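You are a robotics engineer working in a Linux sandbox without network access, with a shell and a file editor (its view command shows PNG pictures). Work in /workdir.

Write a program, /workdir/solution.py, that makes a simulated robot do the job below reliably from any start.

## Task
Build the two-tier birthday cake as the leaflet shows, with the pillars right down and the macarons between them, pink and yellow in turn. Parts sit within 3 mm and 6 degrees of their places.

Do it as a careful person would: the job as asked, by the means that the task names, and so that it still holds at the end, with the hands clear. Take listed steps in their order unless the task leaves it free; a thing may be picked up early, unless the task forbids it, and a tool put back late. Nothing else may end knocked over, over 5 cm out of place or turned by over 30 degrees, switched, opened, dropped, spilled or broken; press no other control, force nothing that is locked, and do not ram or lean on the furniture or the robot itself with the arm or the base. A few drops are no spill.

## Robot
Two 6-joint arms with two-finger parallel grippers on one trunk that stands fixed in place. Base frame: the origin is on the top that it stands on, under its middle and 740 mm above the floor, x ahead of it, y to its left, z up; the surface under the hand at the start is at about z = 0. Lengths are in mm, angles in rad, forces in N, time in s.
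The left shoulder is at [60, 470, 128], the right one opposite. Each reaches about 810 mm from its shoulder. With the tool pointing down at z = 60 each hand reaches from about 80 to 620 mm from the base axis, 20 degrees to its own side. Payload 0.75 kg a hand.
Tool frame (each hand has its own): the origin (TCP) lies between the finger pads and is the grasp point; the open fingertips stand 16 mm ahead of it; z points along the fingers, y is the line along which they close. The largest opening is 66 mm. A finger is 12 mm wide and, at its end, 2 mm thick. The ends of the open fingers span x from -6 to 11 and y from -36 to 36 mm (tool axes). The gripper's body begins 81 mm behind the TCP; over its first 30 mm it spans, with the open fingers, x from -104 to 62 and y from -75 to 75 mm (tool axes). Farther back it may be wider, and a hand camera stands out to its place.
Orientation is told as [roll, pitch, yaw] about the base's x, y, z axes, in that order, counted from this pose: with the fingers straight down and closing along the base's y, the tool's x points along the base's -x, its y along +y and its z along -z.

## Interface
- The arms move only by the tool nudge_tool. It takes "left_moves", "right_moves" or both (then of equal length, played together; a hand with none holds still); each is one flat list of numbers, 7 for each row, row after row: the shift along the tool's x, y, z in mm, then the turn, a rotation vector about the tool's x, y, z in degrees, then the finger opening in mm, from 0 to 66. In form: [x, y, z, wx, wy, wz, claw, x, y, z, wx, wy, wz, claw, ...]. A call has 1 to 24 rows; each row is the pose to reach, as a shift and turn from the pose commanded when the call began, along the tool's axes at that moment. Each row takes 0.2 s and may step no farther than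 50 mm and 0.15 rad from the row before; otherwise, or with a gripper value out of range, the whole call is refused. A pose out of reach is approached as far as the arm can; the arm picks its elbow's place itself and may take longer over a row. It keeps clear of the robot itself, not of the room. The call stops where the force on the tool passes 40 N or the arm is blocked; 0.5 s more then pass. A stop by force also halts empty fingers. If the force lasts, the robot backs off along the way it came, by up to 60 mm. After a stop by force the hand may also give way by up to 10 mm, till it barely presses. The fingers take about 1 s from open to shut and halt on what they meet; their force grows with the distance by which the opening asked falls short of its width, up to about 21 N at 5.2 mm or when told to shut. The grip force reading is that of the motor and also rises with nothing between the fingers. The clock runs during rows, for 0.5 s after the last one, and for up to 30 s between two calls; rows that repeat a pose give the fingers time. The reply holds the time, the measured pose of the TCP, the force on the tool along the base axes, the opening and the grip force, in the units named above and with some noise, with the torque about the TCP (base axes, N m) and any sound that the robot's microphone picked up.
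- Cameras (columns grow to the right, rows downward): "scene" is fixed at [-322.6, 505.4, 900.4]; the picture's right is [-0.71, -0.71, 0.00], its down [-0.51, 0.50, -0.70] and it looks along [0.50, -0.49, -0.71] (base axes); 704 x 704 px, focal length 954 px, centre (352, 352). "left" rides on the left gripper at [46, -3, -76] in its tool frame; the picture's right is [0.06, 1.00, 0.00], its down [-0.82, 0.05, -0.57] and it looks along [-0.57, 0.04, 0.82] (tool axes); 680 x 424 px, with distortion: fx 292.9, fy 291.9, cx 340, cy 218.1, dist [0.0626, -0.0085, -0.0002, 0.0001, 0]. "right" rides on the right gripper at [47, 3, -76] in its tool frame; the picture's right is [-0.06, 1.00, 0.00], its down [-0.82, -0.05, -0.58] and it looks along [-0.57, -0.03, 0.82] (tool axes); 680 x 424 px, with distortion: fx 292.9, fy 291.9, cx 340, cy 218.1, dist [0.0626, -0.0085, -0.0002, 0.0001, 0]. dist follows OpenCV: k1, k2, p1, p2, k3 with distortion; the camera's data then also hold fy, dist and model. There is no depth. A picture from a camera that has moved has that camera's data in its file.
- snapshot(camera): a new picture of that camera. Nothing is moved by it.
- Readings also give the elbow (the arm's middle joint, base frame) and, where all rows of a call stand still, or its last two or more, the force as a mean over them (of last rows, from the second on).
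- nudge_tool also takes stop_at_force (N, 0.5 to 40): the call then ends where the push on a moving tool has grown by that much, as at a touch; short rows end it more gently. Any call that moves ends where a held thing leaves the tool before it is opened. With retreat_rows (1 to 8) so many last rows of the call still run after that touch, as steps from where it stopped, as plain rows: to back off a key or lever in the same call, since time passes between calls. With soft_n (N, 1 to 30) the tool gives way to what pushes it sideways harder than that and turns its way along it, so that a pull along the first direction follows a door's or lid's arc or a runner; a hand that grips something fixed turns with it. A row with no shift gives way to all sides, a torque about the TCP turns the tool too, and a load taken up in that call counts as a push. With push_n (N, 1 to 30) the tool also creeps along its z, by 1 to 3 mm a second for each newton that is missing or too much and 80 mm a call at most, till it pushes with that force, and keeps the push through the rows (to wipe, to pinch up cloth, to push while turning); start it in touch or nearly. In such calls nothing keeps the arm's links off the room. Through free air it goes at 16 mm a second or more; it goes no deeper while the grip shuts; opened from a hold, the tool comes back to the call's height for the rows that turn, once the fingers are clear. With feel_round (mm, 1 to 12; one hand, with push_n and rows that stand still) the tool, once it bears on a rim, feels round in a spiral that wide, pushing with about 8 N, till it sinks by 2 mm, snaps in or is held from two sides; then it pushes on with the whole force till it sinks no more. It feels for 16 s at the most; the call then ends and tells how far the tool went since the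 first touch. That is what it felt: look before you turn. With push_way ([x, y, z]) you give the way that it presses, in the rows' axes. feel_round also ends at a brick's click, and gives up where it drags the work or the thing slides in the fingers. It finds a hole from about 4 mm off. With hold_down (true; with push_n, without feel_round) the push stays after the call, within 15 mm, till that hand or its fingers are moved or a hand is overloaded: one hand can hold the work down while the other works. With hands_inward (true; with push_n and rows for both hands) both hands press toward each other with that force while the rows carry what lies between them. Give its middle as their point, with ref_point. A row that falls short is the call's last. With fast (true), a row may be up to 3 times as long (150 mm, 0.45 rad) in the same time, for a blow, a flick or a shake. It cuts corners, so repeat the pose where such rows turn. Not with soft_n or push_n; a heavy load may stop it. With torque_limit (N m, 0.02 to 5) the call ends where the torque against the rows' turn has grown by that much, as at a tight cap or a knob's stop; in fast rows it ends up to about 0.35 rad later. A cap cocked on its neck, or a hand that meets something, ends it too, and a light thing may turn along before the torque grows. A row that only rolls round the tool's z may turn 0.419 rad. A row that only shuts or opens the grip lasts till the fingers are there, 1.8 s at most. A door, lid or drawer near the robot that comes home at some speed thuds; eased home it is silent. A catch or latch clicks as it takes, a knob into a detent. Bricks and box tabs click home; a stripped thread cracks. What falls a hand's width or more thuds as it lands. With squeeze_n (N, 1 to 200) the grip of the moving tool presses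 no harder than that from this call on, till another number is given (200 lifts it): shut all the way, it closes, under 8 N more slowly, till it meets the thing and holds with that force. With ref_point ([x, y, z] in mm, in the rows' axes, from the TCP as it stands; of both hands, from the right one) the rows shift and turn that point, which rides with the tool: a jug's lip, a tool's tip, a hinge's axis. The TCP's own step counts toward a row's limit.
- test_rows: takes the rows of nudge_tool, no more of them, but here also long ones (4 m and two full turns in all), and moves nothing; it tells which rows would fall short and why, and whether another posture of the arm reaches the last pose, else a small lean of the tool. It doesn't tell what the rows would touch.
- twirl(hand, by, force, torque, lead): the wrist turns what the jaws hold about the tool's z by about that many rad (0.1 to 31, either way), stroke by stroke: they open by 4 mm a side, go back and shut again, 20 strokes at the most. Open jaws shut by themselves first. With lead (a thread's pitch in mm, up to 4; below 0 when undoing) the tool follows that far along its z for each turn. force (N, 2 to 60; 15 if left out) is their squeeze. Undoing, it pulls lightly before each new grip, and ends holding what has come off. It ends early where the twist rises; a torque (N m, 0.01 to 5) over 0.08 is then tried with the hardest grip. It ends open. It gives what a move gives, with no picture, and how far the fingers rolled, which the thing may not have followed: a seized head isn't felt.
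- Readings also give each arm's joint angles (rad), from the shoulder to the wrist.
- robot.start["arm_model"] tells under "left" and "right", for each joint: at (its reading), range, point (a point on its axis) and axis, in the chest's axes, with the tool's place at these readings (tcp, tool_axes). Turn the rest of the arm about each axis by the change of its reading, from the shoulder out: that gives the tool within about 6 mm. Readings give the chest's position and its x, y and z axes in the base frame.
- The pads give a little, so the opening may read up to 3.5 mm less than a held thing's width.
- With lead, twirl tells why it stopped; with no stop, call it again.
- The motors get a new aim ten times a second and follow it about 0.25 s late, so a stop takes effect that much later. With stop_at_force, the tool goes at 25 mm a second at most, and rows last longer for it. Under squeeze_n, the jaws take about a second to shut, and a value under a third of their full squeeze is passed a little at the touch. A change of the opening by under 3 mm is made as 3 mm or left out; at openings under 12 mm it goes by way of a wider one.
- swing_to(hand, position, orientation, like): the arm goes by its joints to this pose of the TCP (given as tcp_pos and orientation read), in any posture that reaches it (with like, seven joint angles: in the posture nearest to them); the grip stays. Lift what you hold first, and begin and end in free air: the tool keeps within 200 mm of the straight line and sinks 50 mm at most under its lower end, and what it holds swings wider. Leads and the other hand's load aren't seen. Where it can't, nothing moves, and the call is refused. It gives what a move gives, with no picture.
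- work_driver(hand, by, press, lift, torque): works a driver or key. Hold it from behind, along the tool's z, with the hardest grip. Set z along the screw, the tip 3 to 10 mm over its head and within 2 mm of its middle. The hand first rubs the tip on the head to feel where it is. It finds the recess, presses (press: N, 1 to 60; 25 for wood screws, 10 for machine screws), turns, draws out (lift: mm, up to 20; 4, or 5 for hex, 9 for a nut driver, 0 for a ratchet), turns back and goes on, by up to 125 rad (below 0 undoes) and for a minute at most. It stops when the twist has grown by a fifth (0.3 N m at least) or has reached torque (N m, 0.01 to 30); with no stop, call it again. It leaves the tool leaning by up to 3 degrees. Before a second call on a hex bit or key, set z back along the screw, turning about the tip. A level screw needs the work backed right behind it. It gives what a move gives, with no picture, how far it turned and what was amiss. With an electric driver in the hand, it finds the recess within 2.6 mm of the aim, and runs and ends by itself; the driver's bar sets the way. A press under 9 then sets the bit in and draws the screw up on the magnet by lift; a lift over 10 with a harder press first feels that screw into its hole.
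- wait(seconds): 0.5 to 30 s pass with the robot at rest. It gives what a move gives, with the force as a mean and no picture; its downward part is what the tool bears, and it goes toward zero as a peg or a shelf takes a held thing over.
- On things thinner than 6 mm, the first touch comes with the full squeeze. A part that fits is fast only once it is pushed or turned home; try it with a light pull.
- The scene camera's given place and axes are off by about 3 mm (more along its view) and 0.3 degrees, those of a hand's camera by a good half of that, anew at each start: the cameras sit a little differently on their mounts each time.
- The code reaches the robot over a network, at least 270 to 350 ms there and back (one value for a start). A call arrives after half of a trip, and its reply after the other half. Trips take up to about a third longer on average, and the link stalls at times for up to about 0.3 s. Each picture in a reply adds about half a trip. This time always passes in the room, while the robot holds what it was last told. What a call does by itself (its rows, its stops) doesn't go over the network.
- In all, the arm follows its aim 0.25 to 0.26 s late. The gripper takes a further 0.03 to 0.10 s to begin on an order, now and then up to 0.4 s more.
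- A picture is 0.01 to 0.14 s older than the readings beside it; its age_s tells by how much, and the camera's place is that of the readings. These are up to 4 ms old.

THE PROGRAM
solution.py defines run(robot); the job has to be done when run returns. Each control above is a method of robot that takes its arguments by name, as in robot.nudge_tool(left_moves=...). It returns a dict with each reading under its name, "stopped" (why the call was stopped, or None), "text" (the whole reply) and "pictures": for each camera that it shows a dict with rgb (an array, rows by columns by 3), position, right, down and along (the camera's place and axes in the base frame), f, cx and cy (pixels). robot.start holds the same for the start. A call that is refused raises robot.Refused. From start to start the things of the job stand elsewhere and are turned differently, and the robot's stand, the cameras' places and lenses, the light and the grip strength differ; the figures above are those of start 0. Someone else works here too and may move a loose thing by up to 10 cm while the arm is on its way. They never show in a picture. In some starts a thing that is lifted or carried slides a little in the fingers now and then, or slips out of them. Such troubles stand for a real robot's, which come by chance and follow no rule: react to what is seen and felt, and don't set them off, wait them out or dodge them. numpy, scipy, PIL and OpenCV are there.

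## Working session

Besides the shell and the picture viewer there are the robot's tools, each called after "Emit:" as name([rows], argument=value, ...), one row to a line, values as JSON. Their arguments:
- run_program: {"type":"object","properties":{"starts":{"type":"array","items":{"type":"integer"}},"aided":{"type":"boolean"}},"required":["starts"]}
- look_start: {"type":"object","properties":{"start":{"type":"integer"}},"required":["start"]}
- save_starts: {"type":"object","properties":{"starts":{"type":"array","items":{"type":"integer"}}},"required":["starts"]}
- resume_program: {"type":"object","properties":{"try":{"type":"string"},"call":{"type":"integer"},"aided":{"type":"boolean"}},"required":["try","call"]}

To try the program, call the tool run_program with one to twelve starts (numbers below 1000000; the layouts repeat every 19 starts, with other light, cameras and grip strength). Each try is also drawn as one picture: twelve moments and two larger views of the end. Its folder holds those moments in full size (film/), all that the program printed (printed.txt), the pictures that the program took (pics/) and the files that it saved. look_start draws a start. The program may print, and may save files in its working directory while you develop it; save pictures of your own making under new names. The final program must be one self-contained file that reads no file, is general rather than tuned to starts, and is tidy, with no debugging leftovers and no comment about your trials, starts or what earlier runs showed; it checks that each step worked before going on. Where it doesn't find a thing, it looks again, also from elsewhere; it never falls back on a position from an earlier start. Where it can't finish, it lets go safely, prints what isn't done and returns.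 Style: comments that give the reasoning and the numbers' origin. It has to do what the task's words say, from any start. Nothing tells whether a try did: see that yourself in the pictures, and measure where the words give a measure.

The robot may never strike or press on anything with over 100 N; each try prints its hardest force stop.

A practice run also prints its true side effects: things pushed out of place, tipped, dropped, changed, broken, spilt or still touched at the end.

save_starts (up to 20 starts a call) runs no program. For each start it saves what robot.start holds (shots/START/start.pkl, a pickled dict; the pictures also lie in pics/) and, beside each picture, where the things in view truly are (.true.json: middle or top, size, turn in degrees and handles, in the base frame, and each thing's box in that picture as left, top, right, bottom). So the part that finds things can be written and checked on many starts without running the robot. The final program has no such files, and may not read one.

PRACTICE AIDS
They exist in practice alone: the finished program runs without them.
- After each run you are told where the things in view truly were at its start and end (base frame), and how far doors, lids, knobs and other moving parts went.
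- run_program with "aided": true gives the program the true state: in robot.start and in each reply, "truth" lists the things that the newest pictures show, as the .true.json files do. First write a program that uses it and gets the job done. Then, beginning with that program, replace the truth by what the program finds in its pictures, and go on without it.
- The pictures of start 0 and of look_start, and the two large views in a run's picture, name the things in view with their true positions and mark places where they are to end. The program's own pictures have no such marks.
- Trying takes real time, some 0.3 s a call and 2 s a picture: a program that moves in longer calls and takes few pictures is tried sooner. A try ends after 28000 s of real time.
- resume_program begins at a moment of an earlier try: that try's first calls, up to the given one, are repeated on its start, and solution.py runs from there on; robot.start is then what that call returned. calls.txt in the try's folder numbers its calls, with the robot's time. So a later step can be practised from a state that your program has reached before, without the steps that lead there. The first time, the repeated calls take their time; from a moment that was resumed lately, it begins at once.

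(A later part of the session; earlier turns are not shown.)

```bash
cd /workdir && sed -n 1,420p solution.py
```

```text
import copy
import itertools

import cv2
import numpy as np
from scipy.spatial.distance import cdist
from scipy.spatial.transform import Rotation

# ------------------------------------------------------------------------------------------------
# Geometry. A pose is a 4 x 4 matrix; lengths are in mm.
# ------------------------------------------------------------------------------------------------

UP = np.array([0.0, 0.0, 1.0])
FINGERS_DOWN = np.diag([-1.0, 1.0, -1.0])      # the tool's axes at the orientation [0, 0, 0]
NONE = (-np.inf, None)                         # the score and the choice where there is no choice


def turn(vector):
    return cv2.Rodrigues(np.asarray(vector, float))[0]


def turn_of(matrix):
    return Rotation.from_matrix(matrix[:3, :3]).as_rotvec()


def pose(place=(0, 0, 0), axes=None):
    result = np.eye(4)
    result[:3, 3] = place
    if axes is not None:
        result[:3, :3] = axes
    return result


def inverse(frame):
    return pose(-frame[:3, :3].T @ frame[:3, 3], frame[:3, :3].T)


def apply(frame, points):
    return np.asarray(points, float) @ frame[:3, :3].T + frame[:3, 3]


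def shifted(frame, shift):
    return pose(frame[:3, 3] + shift, frame[:3, :3])


def small(six):
    """The pose of a shift (first three) and a rotation vector (last three)."""
    return pose(six[:3], turn(six[3:]))


def six_of(frame):
    return np.r_[frame[:3, 3], turn_of(frame)]


def about_z(angle):
    return turn(UP * angle)


def heading(angle):
    return np.array([np.cos(angle), np.sin(angle), 0.0])


def bearing(vector):
    return np.arctan2(vector[1], vector[0])


def wrap(angle, period=2 * np.pi):
    return (angle + period / 2) % period - period / 2


def length(vector):
    return float(np.linalg.norm(vector))


def unit(vector):
    return np.asarray(vector, float) / max(length(vector), 1e-9)


def squared_up(axes):
    """The rotation nearest to axes that were given with few digits."""
    left, _, right = np.linalg.svd(np.asarray(axes, float))
    return left @ right


def angle_about(axis, start, end):
    """The turn about the axis that brings one direction as near as can be to another."""
    return np.arctan2(axis @ np.cross(start, end), start @ end - (start @ axis) * (end @ axis))


def between(start, end, part):
    swing = turn_of(end[:3, :3] @ start[:3, :3].T)
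    return pose(start[:3, 3] + part * (end[:3, 3] - start[:3, 3]), turn(swing * part) @ start[:3, :3])


def tool_axes(yaw, lean=0.0):
    """Fingers down, closing across the heading `yaw`, their tips leaning toward it by `lean`."""
    return about_z(yaw) @ turn([0, -lean, 0]) @ FINGERS_DOWN


def best(choices):
    """The (score, choice) pair with the highest score."""
    return max([NONE, *choices], key=lambda choice: choice[0])


class Unknown:
    """A few numbers to be estimated: what they are expected to be, how surely, and the best value so far."""

    def __init__(self, expected, spread):
        self.expected, self.value = np.array(expected, float), np.array(expected, float)
        self.cov = np.diag(np.square(spread, dtype=float))

    @property
    def spread(self):
        return np.sqrt(np.diag(self.cov))


# ------------------------------------------------------------------------------------------------
# The arms
# ------------------------------------------------------------------------------------------------

JOINTS = [0, 1, 3, 4, 5, 6]       # of the seven angles in a reading, the third is no joint
WIDE_OPEN = 66.0
ASTRAY = 40.0                     # mm from where it should have come to; friction makes half of that at full reach
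# The elbow is straight at 0.2 rad and the wrist at 0; the last of the reach is kept for sag and corrections.
LEAST_ELBOW, LEAST_WRIST = 0.5, 0.18
FOLDED_ELBOW = 2.0                # only from here on can the hand come near to its own arm

# A joint comes to rest short of its command by its friction, and beyond it by its sag (rad, the
# sag per unit of Arm.load). These are starting values; each arm learns the rest as it moves.
FRICTION = np.array([5.0, 12.0, 8.0, 3.0, 3.0, 5.0]) * 1e-3
SAG = np.array([0.0, 2.8, 3.3, 15.0, 5.0, 0.0]) * 1e-3
# A joint is left alone where its move would shift the fingers by under about a quarter of a mm.
DEAD_BAND = np.array([0.5, 0.6, 0.8, 1.5, 1.5, 4.0]) * 1e-3

# How far an arm truly is from its readings: six joint offsets (rad, largest at the wrist), the
# give of shoulder, elbow and wrist under their load, the stand of its foot in x and y (mm), and the
# seat of the camera (the given "good half" of 3 mm and 0.3 degrees). The usual values are this
# robot's, as its cameras see it.
USUAL_CALIBRATION = np.r_[np.zeros(7), -0.0013, 0.005, np.zeros(3), -1.0, np.zeros(4)]
CALIBRATION_SPREAD = np.r_[np.radians([0.9, 0.7, 0.8, 2.0, 2.0, 3.0]), 0.001, 0.002, 0.008, 9.0, 3.5,
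                           1.5, 1.5, 2.0, np.radians([0.2, 0.2, 0.2])]


class Arm:
    """Kinematics of one arm, what it truly does, and what it was last told."""

    def __init__(self, side, start):
        model = start["arm_model"][side]
        chest = pose(start["chest position"], squared_up(np.transpose(start["chest axes"])))
        self.side = side
        self.points = apply(chest, np.array(model["point"])[JOINTS])
        self.axes = np.array([unit(chest[:3, :3] @ model["axis"][j]) for j in JOINTS])
        self.zero = np.array(model["at"])[JOINTS]
        self.limits = np.array(model["range"])[JOINTS]
        self.home = chest @ pose(model["tcp"], squared_up(np.transpose(model["tool_axes"])))
        self.shoulder = self.points[1]
        self.wrist = apply(inverse(self.home), self.points[4])
        self.calibration = Unknown(USUAL_CALIBRATION, CALIBRATION_SPREAD)
        self.bias = np.zeros(6)                 # what the last picture showed beyond the calibration
        self.opening = WIDE_OPEN
        self.held = None
        self.hold = None                        # the held part's pose in the tool's frame, and its spread
        self.gain = 1.0                         # what makes the work top grey in its camera
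        self.way = np.zeros(6)                  # the way that each joint last moved
        self.learned = np.zeros((2, 6))         # what the friction model misses, down and up
        self.shunned = []                       # the tool's poses at the setbacks of the present step
        self.read(start)
        self.command = self.angles.copy()
        self.mounts = []
        self.note_mount(start["pictures"][side])

    def read(self, reply):
        side = self.side
        axes = Rotation.from_euler("xyz", reply[side + "_orientation"]).as_matrix() @ FINGERS_DOWN
        self.read_pose = pose(reply[side + "_tcp_pos"], axes)
        # The tool's pose has more digits than the joint angles, so these are taken from it.
        self.angles = self.solve(self.read_pose, np.array(reply[side + "_joint angles"])[JOINTS], self.chain)
        self.squeeze = reply[side + "_gripper_force"]
        # Around a held thing the pads give, and the fingers stand wider than they read.
        self.gap = max(reply[side + "_opening"], self.held.shape.width + 1 if self.held else 0)
        self.read_gap = reply[side + "_opening"]

    def note_mount(self, picture):
        """The camera's given place on the hand, as the median over the pictures so far."""
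        self.mounts.append(six_of(inverse(self.read_pose) @ given_pose(picture)))
        self.mount = small(np.median(self.mounts, axis=0))

    def chain(self, angles):
        """The tool's pose, and a point and the axis of each joint."""
        axes, shift = np.eye(3), np.zeros(3)
        points, lines = np.empty((6, 3)), np.empty((6, 3))
        for j in range(6):
            points[j], lines[j] = axes @ self.points[j] + shift, axes @ self.axes[j]
            step = turn(lines[j] * (angles[j] - self.zero[j]))
            axes, shift = step @ axes, step @ (shift - points[j]) + points[j]
        return pose(shift, axes) @ self.home, points, lines

    def load(self, angles):
        """Gravity's torque on each joint, about in N m, from rough masses of arm and hand."""
        tool, points, lines = self.chain(angles)
        torque = np.zeros(6)
        for middle, mass, last in (((points[1] + points[2]) / 2, 0.8, 2), ((points[2] + points[4]) / 2, 0.7, 3),
                                   (apply(tool, [0, 0, -120]), 0.8, 6)):
            arms = middle - points[:last]
            torque[:last] += mass * (lines[:last, 1] * arms[:, 0] - lines[:last, 0] * arms[:, 1]) / 100
        return torque

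    def offsets(self, angles):
        value = self.calibration.value
        return value[:6] + np.array([0, value[6], value[7], value[8], value[8], 0]) * self.load(angles)

    @property
    def stand(self):
        return np.r_[self.calibration.value[9:11], 0]

    def calibrated(self, angles):
        tool, points, lines = self.chain(angles + self.offsets(angles))
        return shifted(tool, self.stand), points + self.stand, lines

    def truly(self, angles):
        tool, points, lines = self.calibrated(angles)
        return tool @ small(self.bias), points, lines

    @property
    def tool(self):
        """Where the tool truly is."""
        return self.truly(self.angles)[0]

    @property
    def keeps_level(self):
        """The top tier only hangs in the fingers; an arm that has it must not swing about."""
        return self.held is not None and self.held.shape is TIER

    def frame(self, views=()):
        """The tool's pose as the arm's own view among these has it."""
        own = [view for view in views if view.arm is self]
        return own[0].tool if own else self.tool

    @property
    def camera(self):
        """The camera's true pose in the tool's frame."""
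        return self.mount @ small(self.calibration.value[11:])

    def solve(self, goal, seed, model=None):
        """Joint angles near the seed that bring the tool to the goal, or as near as they can."""
        angles = np.array(seed, float)
        weight = np.array([1, 1, 1, 200, 200, 200.0])
        for _ in range(30):
            tool, points, lines = (model or self.truly)(angles)
            miss = np.r_[goal[:3, 3] - tool[:3, 3], turn_of(goal[:3, :3] @ tool[:3, :3].T)] * weight
            if length(miss) < 0.02:
                break
            slope = np.vstack([np.cross(lines, tool[:3, 3] - points).T, lines.T]) * weight[:, None]
            step = np.linalg.solve(slope.T @ slope + np.eye(6), slope.T @ miss)
            angles = np.clip(angles + step * min(1, 0.4 / np.abs(step).max()), *self.limits.T)
        return angles

    def posture(self, goal):
        """The joint angles, elbow up, for a pose of the tool, in closed form; None where the arm is not at ease."""
        wrist = apply(goal, self.wrist) - self.shoulder - self.stand
        upper, fore = self.points[2] - self.shoulder, self.points[4] - self.points[2]
        if not 150 < length(wrist) < length(upper) + length(fore) or length(wrist[:2]) < 70:
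            return None
        bend = np.arccos((wrist @ wrist - upper @ upper - fore @ fore) / (2 * length(upper) * length(fore)))
        steps = np.zeros(6)
        steps[0] = angle_about(self.axes[0], upper + fore, wrist)
        steps[2] = bend - angle_about(self.axes[2], upper, fore)
        swing, elbow = turn(self.axes[0] * steps[0]), turn(self.axes[2] * steps[2])
        steps[1] = angle_about(self.axes[1], upper + elbow @ fore, swing.T @ wrist)
        rest = (swing @ turn(self.axes[1] * steps[1]) @ elbow).T @ goal[:3, :3] @ self.home[:3, :3].T
        steps[4] = np.arccos(np.clip(self.axes[3] @ rest @ self.axes[5], -1, 1)) - self.zero[4]
        pitch = turn(self.axes[4] * steps[4])
        steps[3] = angle_about(self.axes[3], pitch @ self.axes[5], rest @ self.axes[5])
        rest = (turn(self.axes[3] * steps[3]) @ pitch).T @ rest
        steps[5] = angle_about(self.axes[5], self.axes[4], rest @ self.axes[4])
        angles = wrap(self.zero + steps)
        angles -= self.offsets(angles)
        return angles if self.at_ease(angles) else None

    def at_ease(self, angles, margin=0.12):
        """Clear of the joints' ends, and of a straight elbow or wrist, where joints swing wildly."""
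        inside = (angles > self.limits[:, 0] + margin) & (angles < self.limits[:, 1] - margin)
        return inside.all() and angles[2] > LEAST_ELBOW + margin and angles[4] > LEAST_WRIST + margin

    def own_gap(self, angles):
        """The hand's way to where the robot may halt it before its own foot and upper arm; sizes from test_rows."""
        if angles[2] < FOLDED_ELBOW:
            return np.inf
        tool, points, _ = self.chain(angles)
        balls = moved(tool, np.vstack([HAND_BALLS * [1, 1, 1, 1.4], hand_balls(WIDE_OPEN)[::9]]))
        foot = outside(np.linalg.norm(balls[:, :2] - self.shoulder[:2], axis=1) - 116, balls[:, 2] - 100)
        upper_arm = cdist(balls[:, :3], np.linspace(points[1], points[2], 12)).min(axis=1) - 60
        return (np.minimum(foot, upper_arm) - balls[:, 3]).min()

    def line(self, corners, seed=None):
        """The postures along straight lines through these poses, from the seed's posture on."""
        postures = [self.angles if seed is None else seed]
        start = self.truly(postures[0])[0]
        for end in corners:
            count = int(span(start, end) / 20) + 1
            for k in range(count):
                postures.append(self.solve(between(start, end, (k + 1) / count), postures[-1]))
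            start = end
        return postures

    def paced(self, postures, step):
        """Postures along a way, the tool at most `step` mm on from each to the next, easing in and out."""
        fine = np.vstack([postures[0]] + [np.linspace(a, b, int(np.abs(b - a).max() / 0.1) + 2)[1:]
                                          for a, b in zip(postures, postures[1:])])
        tools = [self.chain(angles)[0] for angles in fine]
        legs = np.maximum([span(a, b) for a, b in zip(tools, tools[1:])], 180 * np.abs(np.diff(fine, axis=0)).max(1))
        marks = np.r_[0, np.cumsum(legs + 1e-6)]
        count = int(np.ceil(marks[-1] / step))
        speeds = np.r_[0.5, np.ones(count - 1), 0.6, 0.25] if count > 1 else np.ones(1 + (marks[-1] > 5))
        ways = np.cumsum(speeds) / speeds.sum() * marks[-1]
        return np.transpose([np.interp(ways, marks, column) for column in fine.T])

    def lead(self, angles, way):
        """How far the command has to be ahead of these angles for a joint that moves this way."""
        learned = np.where(way > 0, self.learned[1], np.where(way < 0, self.learned[0], self.learned.mean(0)))
        return FRICTION * way - SAG * self.load(angles) + learned

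    def commands(self, postures):
        """The joint commands under which the arm goes through these postures."""
        aim, way = self.angles.copy(), self.way.copy()
        # A joint that goes on the same way keeps the lead that it has now: if it stuck short of
        # its last aim, it is thereby pushed harder.
        rest = np.clip(self.command - aim - self.lead(aim, way),
                       -0.6 * FRICTION - 0.004 * (way < 0), 0.6 * FRICTION + 0.004 * (way >= 0))
        result = []
        for wanted in postures:
            step = wanted - aim
            moves = np.abs(step) > DEAD_BAND
            rest = np.where(moves & (np.sign(step) != way), 0.0, rest * np.exp(-np.abs(step) / 0.2))
            way, aim = np.where(moves, np.sign(step), way), np.where(moves, wanted, aim)
            result.append(aim + self.lead(aim, way) + rest)
        return result, way

    def learn(self, before):
        """After a free move: note how much lead the joints that did move have turned out to need."""
        miss = self.command - self.angles - self.lead(self.angles, self.way)
        for j in np.flatnonzero(np.abs(self.angles - before) > 0.006):
            self.learned[int(self.way[j] > 0), j] += 0.3 * np.clip(miss[j], -FRICTION[j], FRICTION[j])


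def given_pose(picture):
    return pose(picture["position"], squared_up(np.transpose([picture["right"], picture["down"], picture["along"]])))


def span(start, end):
    """The way between two poses in mm; a turn counts as the arc of a point 280 mm out."""
    return max(length(end[:3, 3] - start[:3, 3]), 280 * length(turn_of(inverse(start) @ end)))


class Body:
    """Both arms: turns true poses into rows, and pictures into views."""

    def __init__(self, robot):
        self.robot = robot
        self.left, self.right = self.arms = Arm("left", robot.start), Arm("right", robot.start)

    def other(self, arm):
        return self.right if arm is self.left else self.left

    def take(self, reply):
        for arm in self.arms:
            arm.read(reply)
        return reply

    def anchor(self, arm):
        """Rows count from the commanded pose, which no reading tells; a swing to the spot sets it."""
        arm.way = np.zeros(6)
        arm.command = arm.angles + arm.lead(arm.angles, arm.way)
        goal = arm.chain(arm.command)[0]
        orientation = Rotation.from_matrix(goal[:3, :3] @ FINGERS_DOWN).as_euler("xyz")
        try:
            self.take(self.robot.swing_to(hand=arm.side, position=goal[:3, 3].tolist(), orientation=orientation.tolist(),
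                                          like=np.insert(arm.angles, 2, 0.0).tolist()))
        except self.robot.Refused:
            # It refuses in touch with things. After a stop there, the robot counts from the measured pose.
            arm.command = arm.angles.copy()

    def play(self, arm, commands, **options):
        """Sends an arm's joint commands as rows. Returns whether they ran to the end."""
        rows = [arm.command]
        for command in commands:
            # A row may step 50 mm and 0.15 rad at most.
            jump = inverse(arm.chain(rows[-1])[0]) @ arm.chain(command)[0]
            parts = int(max(length(jump[:3, 3]) / 46, length(turn_of(jump)) / 0.138)) + 1
            rows += list(np.linspace(rows[-1], command, parts + 1)[1:])
        for batch in np.array_split(rows[1:], -(-len(rows[1:]) // 24)):
            shifts = [inverse(arm.chain(arm.command)[0]) @ arm.chain(row)[0] for row in batch]
            moves = [float(v) for shift in shifts for v in (*shift[:3, 3], *np.degrees(turn_of(shift)), arm.opening)]
            reply = self.take(self.robot.nudge_tool(**{arm.side + "_moves": moves}, **options))
            arm.command = batch[-1]
            sagged = arm.chain(arm.command - arm.lead(arm.angles, np.zeros(6)))[0]
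            if reply["stopped"] or "out of reach" in reply["text"] or span(arm.read_pose, sagged) > ASTRAY:
                self.anchor(arm)
                return False
        return True

    def follow(self, arm, legs, **options):
        """Takes an arm along legs of (postures, mm a row). Returns whether it ran to the end."""
        before = arm.angles
        plan, arm.way = arm.commands(np.vstack([arm.paced(*leg) for leg in legs]))
        if not self.play(arm, plan, **options):
            return False
        arm.learn(before)
        return True

    def move(self, arm, *corners, step=25.0, **options):
        """Takes the true tool along straight lines through these poses."""
        return self.follow(arm, [(arm.line(corners), step)], **options)

    def settle(self, arm, goal, point=(0, 0, 0), sideways=0.8, upright=2.0, tries=5):
        """Corrects until a point of the tool is this near to its place. Returns what is left."""
        for attempt in range(tries + 1):
            miss = apply(goal, point) - apply(arm.tool, point)
            if attempt == tries or (length(miss[:2]) <= sideways and abs(miss[2]) <= upright):
                return miss
```

```bash
cd /workdir && sed -n 420,860p solution.py
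```

```text
                return miss
            self.move(arm, goal, step=12.0)

    def grip(self, arm, opening, **options):
        """Works the fingers alone. A limit on their squeeze lasts until another is given."""
        arm.opening = opening
        self.play(arm, [arm.command], **options)

    def look(self, arm, worker=None):
        """A view with the robot masked out. To the working hand, its work is nearer than the other arm."""
        picture = self.robot.snapshot(camera=arm.side)["pictures"][arm.side]
        arm.note_mount(picture)
        view = View(picture, arm)
        for body in arm_bodies(arm, True) + ([] if arm is worker else arm_bodies(self.other(arm), False)):
            view.cover(body)
        return view


# ------------------------------------------------------------------------------------------------
# Seeing: a thing's outline is drawn into the pictures where it is believed to be, the true edges
# are sought across it, and the beliefs are corrected until both agree.
# ------------------------------------------------------------------------------------------------

# What a calibrated arm's pose may still be off by in one picture (mm, rad).
VIEW_SPREAD = np.r_[0.8, 0.8, 0.8, np.radians([0.15, 0.15, 0.15])]
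FATTER = 0.7      # px by which blur and shading may move all of a piece's edges outward or inward
NEAR = 150.0      # mm; from this near, the shapes' own errors of half a mm come to a pixel
SURE = np.r_[0.01, 0.01, 0.01, 1e-4, 1e-4, 1e-4, 1e-4]

# A colour's tint is the log of one channel over another (red, green, blue), and the least it can be.
TINTS = {"blue": (2, 0, 0.15), "pink": (0, 1, 0.08), "red": (0, 1, 0.25), "yellow": (1, 2, 0.13), "gold": (1, 2, 0.13),
         "wood": (0, 2, 0.12)}


class View:
    """A picture, with the means to go between its pixels and the base frame."""

    def __init__(self, picture, arm):
        self.arm = arm
        self.raw = picture["rgb"]
        self.height, self.width = self.raw.shape[:2]
        self.lens = np.array([[picture["f"], 0, picture["cx"] - 0.5],
                              [0, picture["fy"], picture["cy"] - 0.5], [0, 0, 1]])
        self.distortion = np.array(picture["dist"], float)
        # Its own error starts from the arm's last one, but is expected to be nil; else it would creep.
        self.error = Unknown(np.zeros(6), VIEW_SPREAD)
        self.error.value += arm.bias
        self.blocked = np.zeros(self.raw.shape[:2], np.uint8)
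        self.angles = arm.solve(given_pose(picture) @ inverse(arm.mount), arm.angles, arm.chain)
        self.gap = arm.gap
        self.cached = (None, None)
        self.balance(arm.gain)

    def balance(self, gain):
        self.rgb = cv2.GaussianBlur(self.raw.astype(np.float32), (0, 0), 0.6) * np.float32(gain)

    @property
    def tool(self):
        key = self.arm.calibration.value.tobytes()
        if self.cached[0] != key:
            self.cached = (key, self.arm.calibrated(self.angles)[0])
        return self.cached[1] @ small(self.error.value)

    @property
    def camera(self):
        return self.tool @ self.arm.camera

    def pixels(self, local):
        """Pixels of points in the camera's frame; NaN far outside of its field."""
        flat = local[..., :2] / np.maximum(local[..., 2:], 1e-3)
        square = np.sum(flat ** 2, axis=-1, keepdims=True)
        flat = flat * np.where(square < 4, 1 + self.distortion[0] * square + self.distortion[1] * square ** 2, np.nan)
        return flat * self.lens.diagonal()[:2] + self.lens[:2, 2]

    def project(self, points):
        return self.pixels(apply(inverse(self.camera), points))

    def cover(self, corners):
        """Marks what a convex body with these corners hides, with a rim of 2 px."""
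        local = apply(inverse(self.camera), corners)
        if local[:, 2].max() < 3:
            return
        flat = cv2.convexHull((local[:, :2] / np.maximum(local[:, 2:], 3)).astype(np.float32))
        area, part = cv2.intersectConvexConvex(flat, np.float32([[-1.3, -0.9], [1.3, -0.9], [1.3, 0.9], [-1.3, 0.9]]))
        if area > 0:
            border = np.linspace(part[:, 0], np.roll(part[:, 0], -1, axis=0), 8, axis=1).reshape(-1, 2)
            border = self.pixels(np.c_[border, np.ones(len(border))]).round().astype(np.int32)
            cv2.fillPoly(self.blocked, [border], 1)
            cv2.polylines(self.blocked, [border], True, 1, 4)

    def without(self, things):
        """The same view with these things masked out."""
        view = copy.copy(self)
        view.blocked = self.blocked.copy()
        for thing in things:
            for seat, (half_x, half_y, rounding, half_height) in thing.shape.solids:
                corners = cuboid(half_x, half_y, -half_height, half_height)[:, None] + ring(rounding, 0, 16)
                view.cover(apply(thing.frame() @ seat, corners.reshape(-1, 3)))
        return view

    def shows(self, pixels, margin=3):
        """Which pixels lie in the picture and not behind the robot."""
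        pixels = np.nan_to_num(pixels, nan=-99)
        x, y = pixels[..., 0], pixels[..., 1]
        inside = (x >= margin) & (y >= margin) & (x < self.width - 1 - margin) & (y < self.height - 1 - margin)
        rows, columns = np.clip(y, 0, self.height - 1).astype(int), np.clip(x, 0, self.width - 1).astype(int)
        return inside & (self.blocked[rows, columns] == 0)

    def sample(self, pixels, image=None):
        image = self.rgb if image is None else image
        flat = np.nan_to_num(pixels, nan=-99).astype(np.float32).reshape(-1, 2)
        padded = np.resize(flat, (-(-len(flat) // 512), 512, 2))
        values = cv2.remap(image, padded, None, cv2.INTER_LINEAR, borderMode=cv2.BORDER_REPLICATE)
        return values.reshape(-1, *image.shape[2:])[:len(flat)].reshape(*pixels.shape[:-1], *image.shape[2:])


def ramp(value, low, high):
    return np.clip((value - low) / (high - low), 0, 1)


def likeness(kind, rgb):
    """From 0 to 1: how much colours look like a kind of thing, the work top being grey at 128."""
    red, green, blue = (rgb[..., k] + 6 for k in range(3))
    if kind == "blue":
        return ramp(blue / red, 1.25, 1.7)
    if kind == "sponge":          # the inside of a hole, from tan at its rim to black
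        return np.maximum(ramp(red / blue, 1.05, 1.25), ramp(-green, -60, -40) * ramp(-blue / red, -1.3, -1.1))
    if kind == "white":
        return ramp(green, 150, 195) * ramp(-np.abs(np.log(red / blue)), -0.35, -0.22)
    if kind == "red":
        return ramp(red / green, 1.9, 2.6) * ramp(red, 50, 80)
    if kind == "pink":
        return ramp(red / green, 1.2, 1.42) * ramp(blue / green, 0.85, 1.0) * ramp(green, 45, 70)
    if kind == "yellow":
        return ramp(green / blue, 1.4, 1.9) * ramp(-red / green, -1.65, -1.45) * ramp(green, 45, 80)
    if kind == "gold":
        return ramp(green / blue, 1.25, 1.6) * ramp(red / green, 1.0, 1.1)
    if kind == "wood":
        return ramp(red / blue, 1.25, 1.5) * ramp(-red / green, -1.7, -1.5) * ramp(-green / blue, -2.1, -1.8)
    return ramp(-rgb.max(axis=-1), -85, -60)      # the robot's black


def edge_likeness(kind, inner, outer):
    """How much the colours on both sides of an edge look like the border of this kind of thing."""
    if kind == "sponge":
        blue, white = ramp(outer[..., 2] / (outer[..., 0] + 6), 1.0, 1.2), ramp(outer[..., 1], 130, 170)
        shaded = ramp(outer[..., 2] / (inner[..., 2] + 6), 1.6, 2.4) * ramp(outer[..., 2] / (outer[..., 0] + 6), 0.7, 0.82)
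        return likeness(kind, inner) * np.max([blue, white, shaded], axis=0) * ramp(outer[..., 2], 45, 65)
    if kind in ("white", "floor"):      # in the hand's shadow white is dark, but it still has no hue
        hue = np.log((inner[..., 0] + 6) / (inner[..., 2] + 6))
        brighter = ramp(inner[..., 1] / (outer[..., 1] + 1), 0.92, 1.08)
        neutral = ramp(inner[..., 1], 35, 60) * ramp(-np.abs(hue), -0.42, -0.28)
        paler = ramp(np.abs(np.log((outer[..., 0] + 6) / (outer[..., 2] + 6))) - np.abs(hue), 0.1, 0.25)
        return neutral * (np.maximum(0.5 + 0.3 * brighter, paler) if kind == "white" else 1 - brighter)
    if kind == "black":
        return likeness(kind, inner) * ramp(outer.max(axis=-1) / (inner.max(axis=-1) + 6), 1.2, 1.6)
    # Glare washes a colour out and shade darkens it, but its tint stays stronger than that beside it.
    # The shadow of a bright thing takes on its tint too, but is much darker.
    more, less, faint = TINTS[kind]
    inside, outside = (np.log((colour[..., more] + 6) / (colour[..., less] + 6)) for colour in (inner, outer))
    stronger = ramp(inside - outside, faint / 2, 2 * faint) * (1 - 0.8 * likeness(kind, outer))
    shadow = ramp(inner[..., more] / (outer[..., more] + 6), 1.5, 2.2) * ramp(-outer[..., more], -90, -60)
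    return ramp(inside, faint, 2 * faint) * ramp(inner[..., more] - inner[..., less], 8, 24) * np.maximum(stronger, shadow)


def ring(radius, height, count=32, middle=(0, 0)):
    angles = np.arange(count) * 2 * np.pi / count
    return np.c_[middle[0] + radius * np.cos(angles), middle[1] + radius * np.sin(angles), np.full(count, height)]


def turned(profile, count=32, middle=(0, 0)):
    """The corners of a convex round body with these (height, radius) pairs."""
    return np.vstack([ring(radius, height, count, middle) for height, radius in profile])


class Thing:
    """A shape and its pose: a rough one and an estimated correction.

    A thing that a hand holds, or that sits in another thing, has its pose in that holder's frame.
    The correction's seventh number is the share by which the thing is squashed along its z.
    """

    def __init__(self, shape, frame, holder=None):
        self.shape, self.pieces = shape, shape.pieces
        self.may_lean = False
        self.put(frame, holder)

    def put(self, frame, holder=None, squash=0.0):
        self.holder = holder
        self.rough = inverse(holder.frame()) @ frame if holder else frame
        self.error = Unknown(np.r_[np.zeros(6), squash], SURE)

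    def doubt(self, spread, axes=np.eye(3), pivot=(0, 0, 0)):
        """Keeps the pose, but lets it shift along these axes, and turn about them through its point `pivot`."""
        self.rough, squash = self.local, self.error.value[6]
        lever = np.eye(6)
        lever[:3, 3:] = np.cross(np.eye(3), pivot)
        ways = lever @ np.kron(np.eye(2), self.frame()[:3, :3].T @ axes)
        self.error = Unknown(np.r_[np.zeros(6), squash], np.r_[SURE[:6], 0.04 if squash > 0.01 else SURE[6]])
        self.error.cov[:6, :6] += ways @ np.diag(np.square(spread, dtype=float)) @ ways.T
        return self

    @property
    def local(self):
        return self.rough @ small(self.error.value[:6])

    @property
    def holders(self):
        """What it rides on, and what that rides on in turn."""
        return [self.holder] + getattr(self.holder, "holders", []) if self.holder else []

    def frame(self, views=()):
        return self.holder.frame(views) @ self.local if self.holder else self.local

    def drawn(self, views=()):
        """Its frame, flattened by the squash, which leaves the level 8 mm up in place."""
        squash = self.error.value[6]
        return self.frame(views) @ pose(UP * 8 * squash, np.diag([1, 1, 1 - squash]))

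    @property
    def place(self):
        return self.frame()[:3, 3]


def ahead_of(corners, depths, near=5.0):
    """The corners of what is left of a convex body in front of a camera."""
    ahead = depths > near
    behind, front = corners[~ahead], corners[ahead]
    pairs = np.argsort(cdist(behind, front), axis=1)[:, :3]
    parts = (near - depths[~ahead, None]) / (depths[ahead][pairs] - depths[~ahead, None])
    return np.vstack([front, (behind[:, None] + parts[..., None] * (front[pairs] - behind[:, None])).reshape(-1, 3)])


def outline(view, pieces, frame, spacing=3.5):
    """Points on the pieces' silhouette: where on the thing, their outward normals, their pieces."""
    to_camera = inverse(view.camera) @ frame
    hulls = []
    for number, (kind, corners) in enumerate(pieces):
        local = apply(to_camera, corners)
        edge_on = kind in ("sponge", "floor") and unit(local.mean(axis=0)) @ unit(to_camera[:3, 2]) > -0.27
        if local[:, 2].max() > 20 and not edge_on:
            # The hull is taken without the lens's distortion, where straight edges are straight.
            corners = ahead_of(corners, local[:, 2])
            local = apply(to_camera, corners)
            flat = (local[:, :2] / local[:, 2:] * view.lens[0, 0]).astype(np.float32)
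            order = cv2.convexHull(flat, returnPoints=False)[:, 0]
            hulls.append((number, kind, corners[order], flat[order], local[order, 2]))
    found = []
    for number, kind, corners, flat, depths in hulls:
        sides = np.roll(flat, -1, axis=0) - flat + 1e-6
        # The points are spread evenly over those parts of the hull's sides that lie in the picture.
        crossings = (np.array([[[-1]], [[1]]]) * view.lens[:2, 2] - flat) / sides
        enter = np.clip(crossings.min(axis=0).max(axis=1), 0, 1)
        leave = np.clip(crossings.max(axis=0).min(axis=1), enter, 1)
        marks = np.r_[0, np.cumsum(np.linalg.norm(sides, axis=1) * (leave - enter))]
        if marks[-1] < 2:
            continue
        count = int(np.clip(marks[-1] / spacing, 16, 160))
        ways = (np.arange(count) + 0.5) * marks[-1] / count
        side = np.searchsorted(marks, ways) - 1
        after = (side + 1) % len(flat)
        part = enter[side] + (ways - marks[side]) / np.linalg.norm(sides[side], axis=1)
        spots = flat[side] + sides[side] * part[:, None]
        part = part * depths[side] / (part * depths[side] + (1 - part) * depths[after])
        points = corners[side] + (corners[after] - corners[side]) * part[:, None]
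        normals = np.c_[sides[side, 1], -sides[side, 0]] / np.linalg.norm(sides[side], axis=1)[:, None]
        free = np.ones(count, bool)
        for other, other_kind, _, border, _ in hulls:
            if other != number and other_kind == kind:
                edges = np.roll(border, -1, axis=0) - border
                offsets = (spots + 1.5 * normals)[:, None] - border
                free &= ~(offsets[..., 0] * edges[:, 1] - offsets[..., 1] * edges[:, 0] < 0).all(axis=1)
        # The normals in the picture proper follow from a small step along the silhouette.
        local = apply(to_camera, points)
        along = view.pixels(local + np.c_[-normals[:, 1], normals[:, 0], np.zeros(count)] * 0.01) - view.pixels(local)
        normals = np.c_[along[:, 1], -along[:, 0]] / np.linalg.norm(along, axis=1)[:, None]
        free &= view.shows(view.pixels(local))
        found.append((points[free], normals[free], np.full(free.sum(), number)))
    if not found:
        return np.zeros((0, 3)), np.zeros((0, 2)), np.zeros(0, int)
    return tuple(np.concatenate(column) for column in zip(*found))


def seek_edges(view, pixels, normals, kinds, reach):
    """The best edge within `reach` pixels along each normal, and whether there is one."""
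    ways = np.arange(-reach - 3, reach + 3.01, 0.5)
    spots = pixels[:, None] + normals[:, None] * ways[:, None]
    colours, seen = view.sample(spots), view.shows(spots, 0)
    # The slope is taken over 2 px; the colours of both sides 2 px from the edge, past the blur.
    slope = np.linalg.norm(colours[:, 8:-4] - colours[:, 4:-8], axis=2)
    score = np.zeros_like(slope)
    for kind in set(kinds):
        rows = kinds == kind
        score[rows] = edge_likeness(kind, colours[rows, 2:-10], colours[rows, 10:-2])
    score *= np.sqrt(ramp(slope, 8, 70)) * seen[:, 2:-10] * seen[:, 10:-2] * (1 - 0.4 * (ways[6:-6] / reach) ** 2)
    score[:, 1:-1] *= (slope[:, 1:-1] >= slope[:, :-2]) & (slope[:, 1:-1] >= slope[:, 2:])
    # A facet can be a stronger edge than the border. So edges are favoured that agree on one shift of the whole outline.
    shifts = normals @ (np.mgrid[-10:11, -10:11].reshape(2, -1) * reach / 10)
    spread = cv2.GaussianBlur(np.float32(np.pad(score, ((0, 0), (reach, reach)))), (0, 1), 1.2 + reach / 10)
    votes = np.take_along_axis(spread, np.int32(np.round(2 * shifts)) + 3 * reach, axis=1).sum(axis=0)
    favour = 0.25 + np.exp(-((ways[6:-6] - shifts[:, votes.argmax(), None]) / (1 + reach / 5)) ** 2)
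    best = 1 + (score * favour)[:, 1:-1].argmax(axis=1)
    rows = np.arange(len(best))
    before, peak, after = slope[rows, best - 1], slope[rows, best], slope[rows, best + 1]
    way = ways[6:-6][best] + 0.25 * np.clip((before - after) / np.minimum(before - 2 * peak + after, -1e-6), -1, 1)
    return pixels + normals * way[:, None], score[rows, best] > 0.2


def fit(views, things, reaches=(8, 5, 3, 2), also=(), room=None):
    """Corrects the things' poses, the views' own errors and `also` by what the views show.

    Returns, for each thing and view, how many outline points of each piece were in sight (not
    hidden in the room) and how many of these lie on an edge of their kind.
    """
    unknowns = [view.error for view in views] + [thing.error for thing in things] + list(also)
    slots, size = {}, 0
    for unknown in unknowns:
        slots[unknown] = np.arange(size, size + len(unknown.value))
        size += len(unknown.value)
    prior = np.concatenate([unknown.expected for unknown in unknowns])
    scale = np.concatenate([unknown.spread for unknown in unknowns])
    belief = np.zeros((size, size))
    for unknown, slot in slots.items():
        belief[np.ix_(slot, slot)] = np.linalg.inv(unknown.cov / np.outer(scale[slot], scale[slot]))
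    tally = {}
    for reach in reaches:
        matches = []
        for view, thing in itertools.product(views, things):
            frame = thing.drawn(views)
            points, normals, numbers = outline(view, thing.pieces, frame)
            if room and len(points):
                open_to_view = room.in_sight(view.camera[:3, 3], apply(frame, points), thing)
                points, normals, numbers = points[open_to_view], normals[open_to_view], numbers[open_to_view]
            count = len(thing.pieces)
            tally[thing, view] = np.bincount(numbers, minlength=count), np.zeros(count, int)
            if len(points):
                kinds = np.array([thing.pieces[number][0] for number in numbers])
                edges, good = seek_edges(view, view.project(apply(frame, points)), normals, kinds, reach)
                if good.sum() >= 5:
                    matches.append((view, thing, points[good], normals[good], edges[good], numbers[good]))
        for _ in range(2):
            normal = belief.copy()
            pull = belief @ ((prior - np.concatenate([unknown.value for unknown in unknowns])) / scale)
            for view, thing, points, normals, edges, numbers in matches:
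                blur = np.hypot(0.8, NEAR / np.linalg.norm(apply(thing.drawn(views), points) - view.camera[:3, 3], axis=1))

                def misses():
                    spots = view.project(apply(thing.drawn(views), points))
                    return np.nan_to_num(np.sum((spots - edges) * normals, axis=1)) / blur

                involved = [view] + [other for other in views if other.arm is thing.holder is not None][:1]
                used = {v.error for v in involved} | {v.arm.calibration for v in involved}
                used |= {other.error for other in [thing] + thing.holders if other in things}
                miss, columns, slopes = misses(), [], []
                for unknown in (u for u in unknowns if u in used):
                    for k, column in enumerate(slots[unknown]):
                        unknown.value[k] += 0.01 * scale[column]
                        slopes.append((misses() - miss) / 0.01)
                        unknown.value[k] -= 0.01 * scale[column]
                        columns.append(column)
                # Neighbouring edge points err alike, so each counts as if it were good to 1 px only.
                # What all the points of a piece miss in common is put down to its looking fatter.
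                slopes, member, rest = np.array(slopes), numbers == np.arange(len(thing.pieces))[:, None], miss
                for _ in range(2):
                    weight = 1 / (1 + (rest / max(0.7, reach / 3)) ** 2)
                    common = member * weight / ((member @ weight)[:, None] + FATTER ** -2)
                    rest = miss - (common @ miss)[numbers]
                # A piece of which only a few points find an edge has most likely found that of something else.
                in_sight, borne_out = tally[thing, view]
                borne_out[:] = np.sum(member & (np.abs(rest) < 1.0), axis=1)
                weight *= ramp(member.sum(axis=1) / np.maximum(in_sight, 1), 0.2, 0.7)[numbers] ** 2
                normal[np.ix_(columns, columns)] += (slopes * weight) @ (slopes - (slopes @ common.T)[:, numbers]).T
                pull[columns] -= slopes @ (weight * rest)
            step = np.linalg.solve(normal, pull) * scale
            for unknown, slot in slots.items():
                unknown.value += step[slot]
    cov = np.linalg.inv(normal) * np.outer(scale, scale)
    for unknown in unknowns[len(views):]:
        unknown.expected, unknown.cov = unknown.value.copy(), cov[np.ix_(slots[unknown], slots[unknown])]
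    return tally


def agreement(tally, thing, unseen=0.0):
    """The share of a thing's outline in sight that the pictures bear out; `unseen` if little is in sight."""
    in_sight, borne_out = np.sum([np.sum(pair, axis=1) for (seen, _), pair in tally.items() if seen is thing], axis=0)
    return (borne_out + unseen * max(20 - in_sight, 0)) / max(in_sight, 20)


def best_agreement(tally, thing, unseen=0.0):
    """The same in the view that bears it out best; glare or the hand's shadow can spoil the others."""
    shares = [agreement({key: pair}, thing) for key, pair in tally.items() if key[0] is thing]
    return max(agreement(tally, thing, unseen), *shares)


# ------------------------------------------------------------------------------------------------
# The things. Their sizes are measured on the parts; their places on the leaflet's "from above".
# ------------------------------------------------------------------------------------------------

CAKE_TOP = 70.0
PILLAR_HOLES = np.array([[40.0, 40, CAKE_TOP], [-40, 40, CAKE_TOP], [-40, -40, CAKE_TOP], [40, -40, CAKE_TOP]])
MACARON_RING = 72.0
MACARON_HEIGHT = 21.0
RISER_TOP = 50.0
PLATE_RADIUS, RIM, RIM_TOP, TIER_TOP = 72.0, 3.5, 15.5, 46.0      # the tier's frame is on the plate's underside
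STAR_HOLE = np.array([0.0, 0, TIER_TOP])
CANDLE_HOLES = np.array([STAR_HOLE + 30 * heading(k * np.pi / 2) for k in range(4)])


def drum(radius, low, high):
    return slab(0, 0, low, high, radius)


def slab(half_x, half_y, low, high, rounding=0.0, seat=np.eye(4)):
    """A solid to keep clear of: its pose, and the half sides, rounding and half height of a prism."""
    return seat @ pose([0, 0, (low + high) / 2]), (half_x, half_y, rounding, (high - low) / 2)


def cuboid(half_x, half_y, low, high):
    return np.array(list(itertools.product((-half_x, half_x), (-half_y, half_y), (low, high))), float)


class Shape:
    """What a kind of thing looks like (pieces), what it is sought by (marks) and what room it takes (solids).

    Its whereabouts are a place, how far from that it can be, and within how many degrees it can be turned.
    """

    def __init__(self, name, pieces, solids, **measures):
        self.name, self.pieces, self.solids = name, pieces, solids
        self.marks, self.whereabouts = pieces, ([0, 0, 0], np.inf, 360)
        vars(self).update(measures)


def star_points():
    """The five points of the star, whose middle is 95.3 mm up the stick; they stand 20.7 mm out."""
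    corners = ((20.7, 0), (10.5, np.pi / 5), (10.5, -np.pi / 5), (0.1, np.pi))
    return [("gold", np.array([(radius * np.sin(way + offset), side, 95.3 + radius * np.cos(way + offset))
                               for side in (-3.3, 3.3) for radius, offset in corners]))
            for way in np.arange(5) * 2 * np.pi / 5]
```

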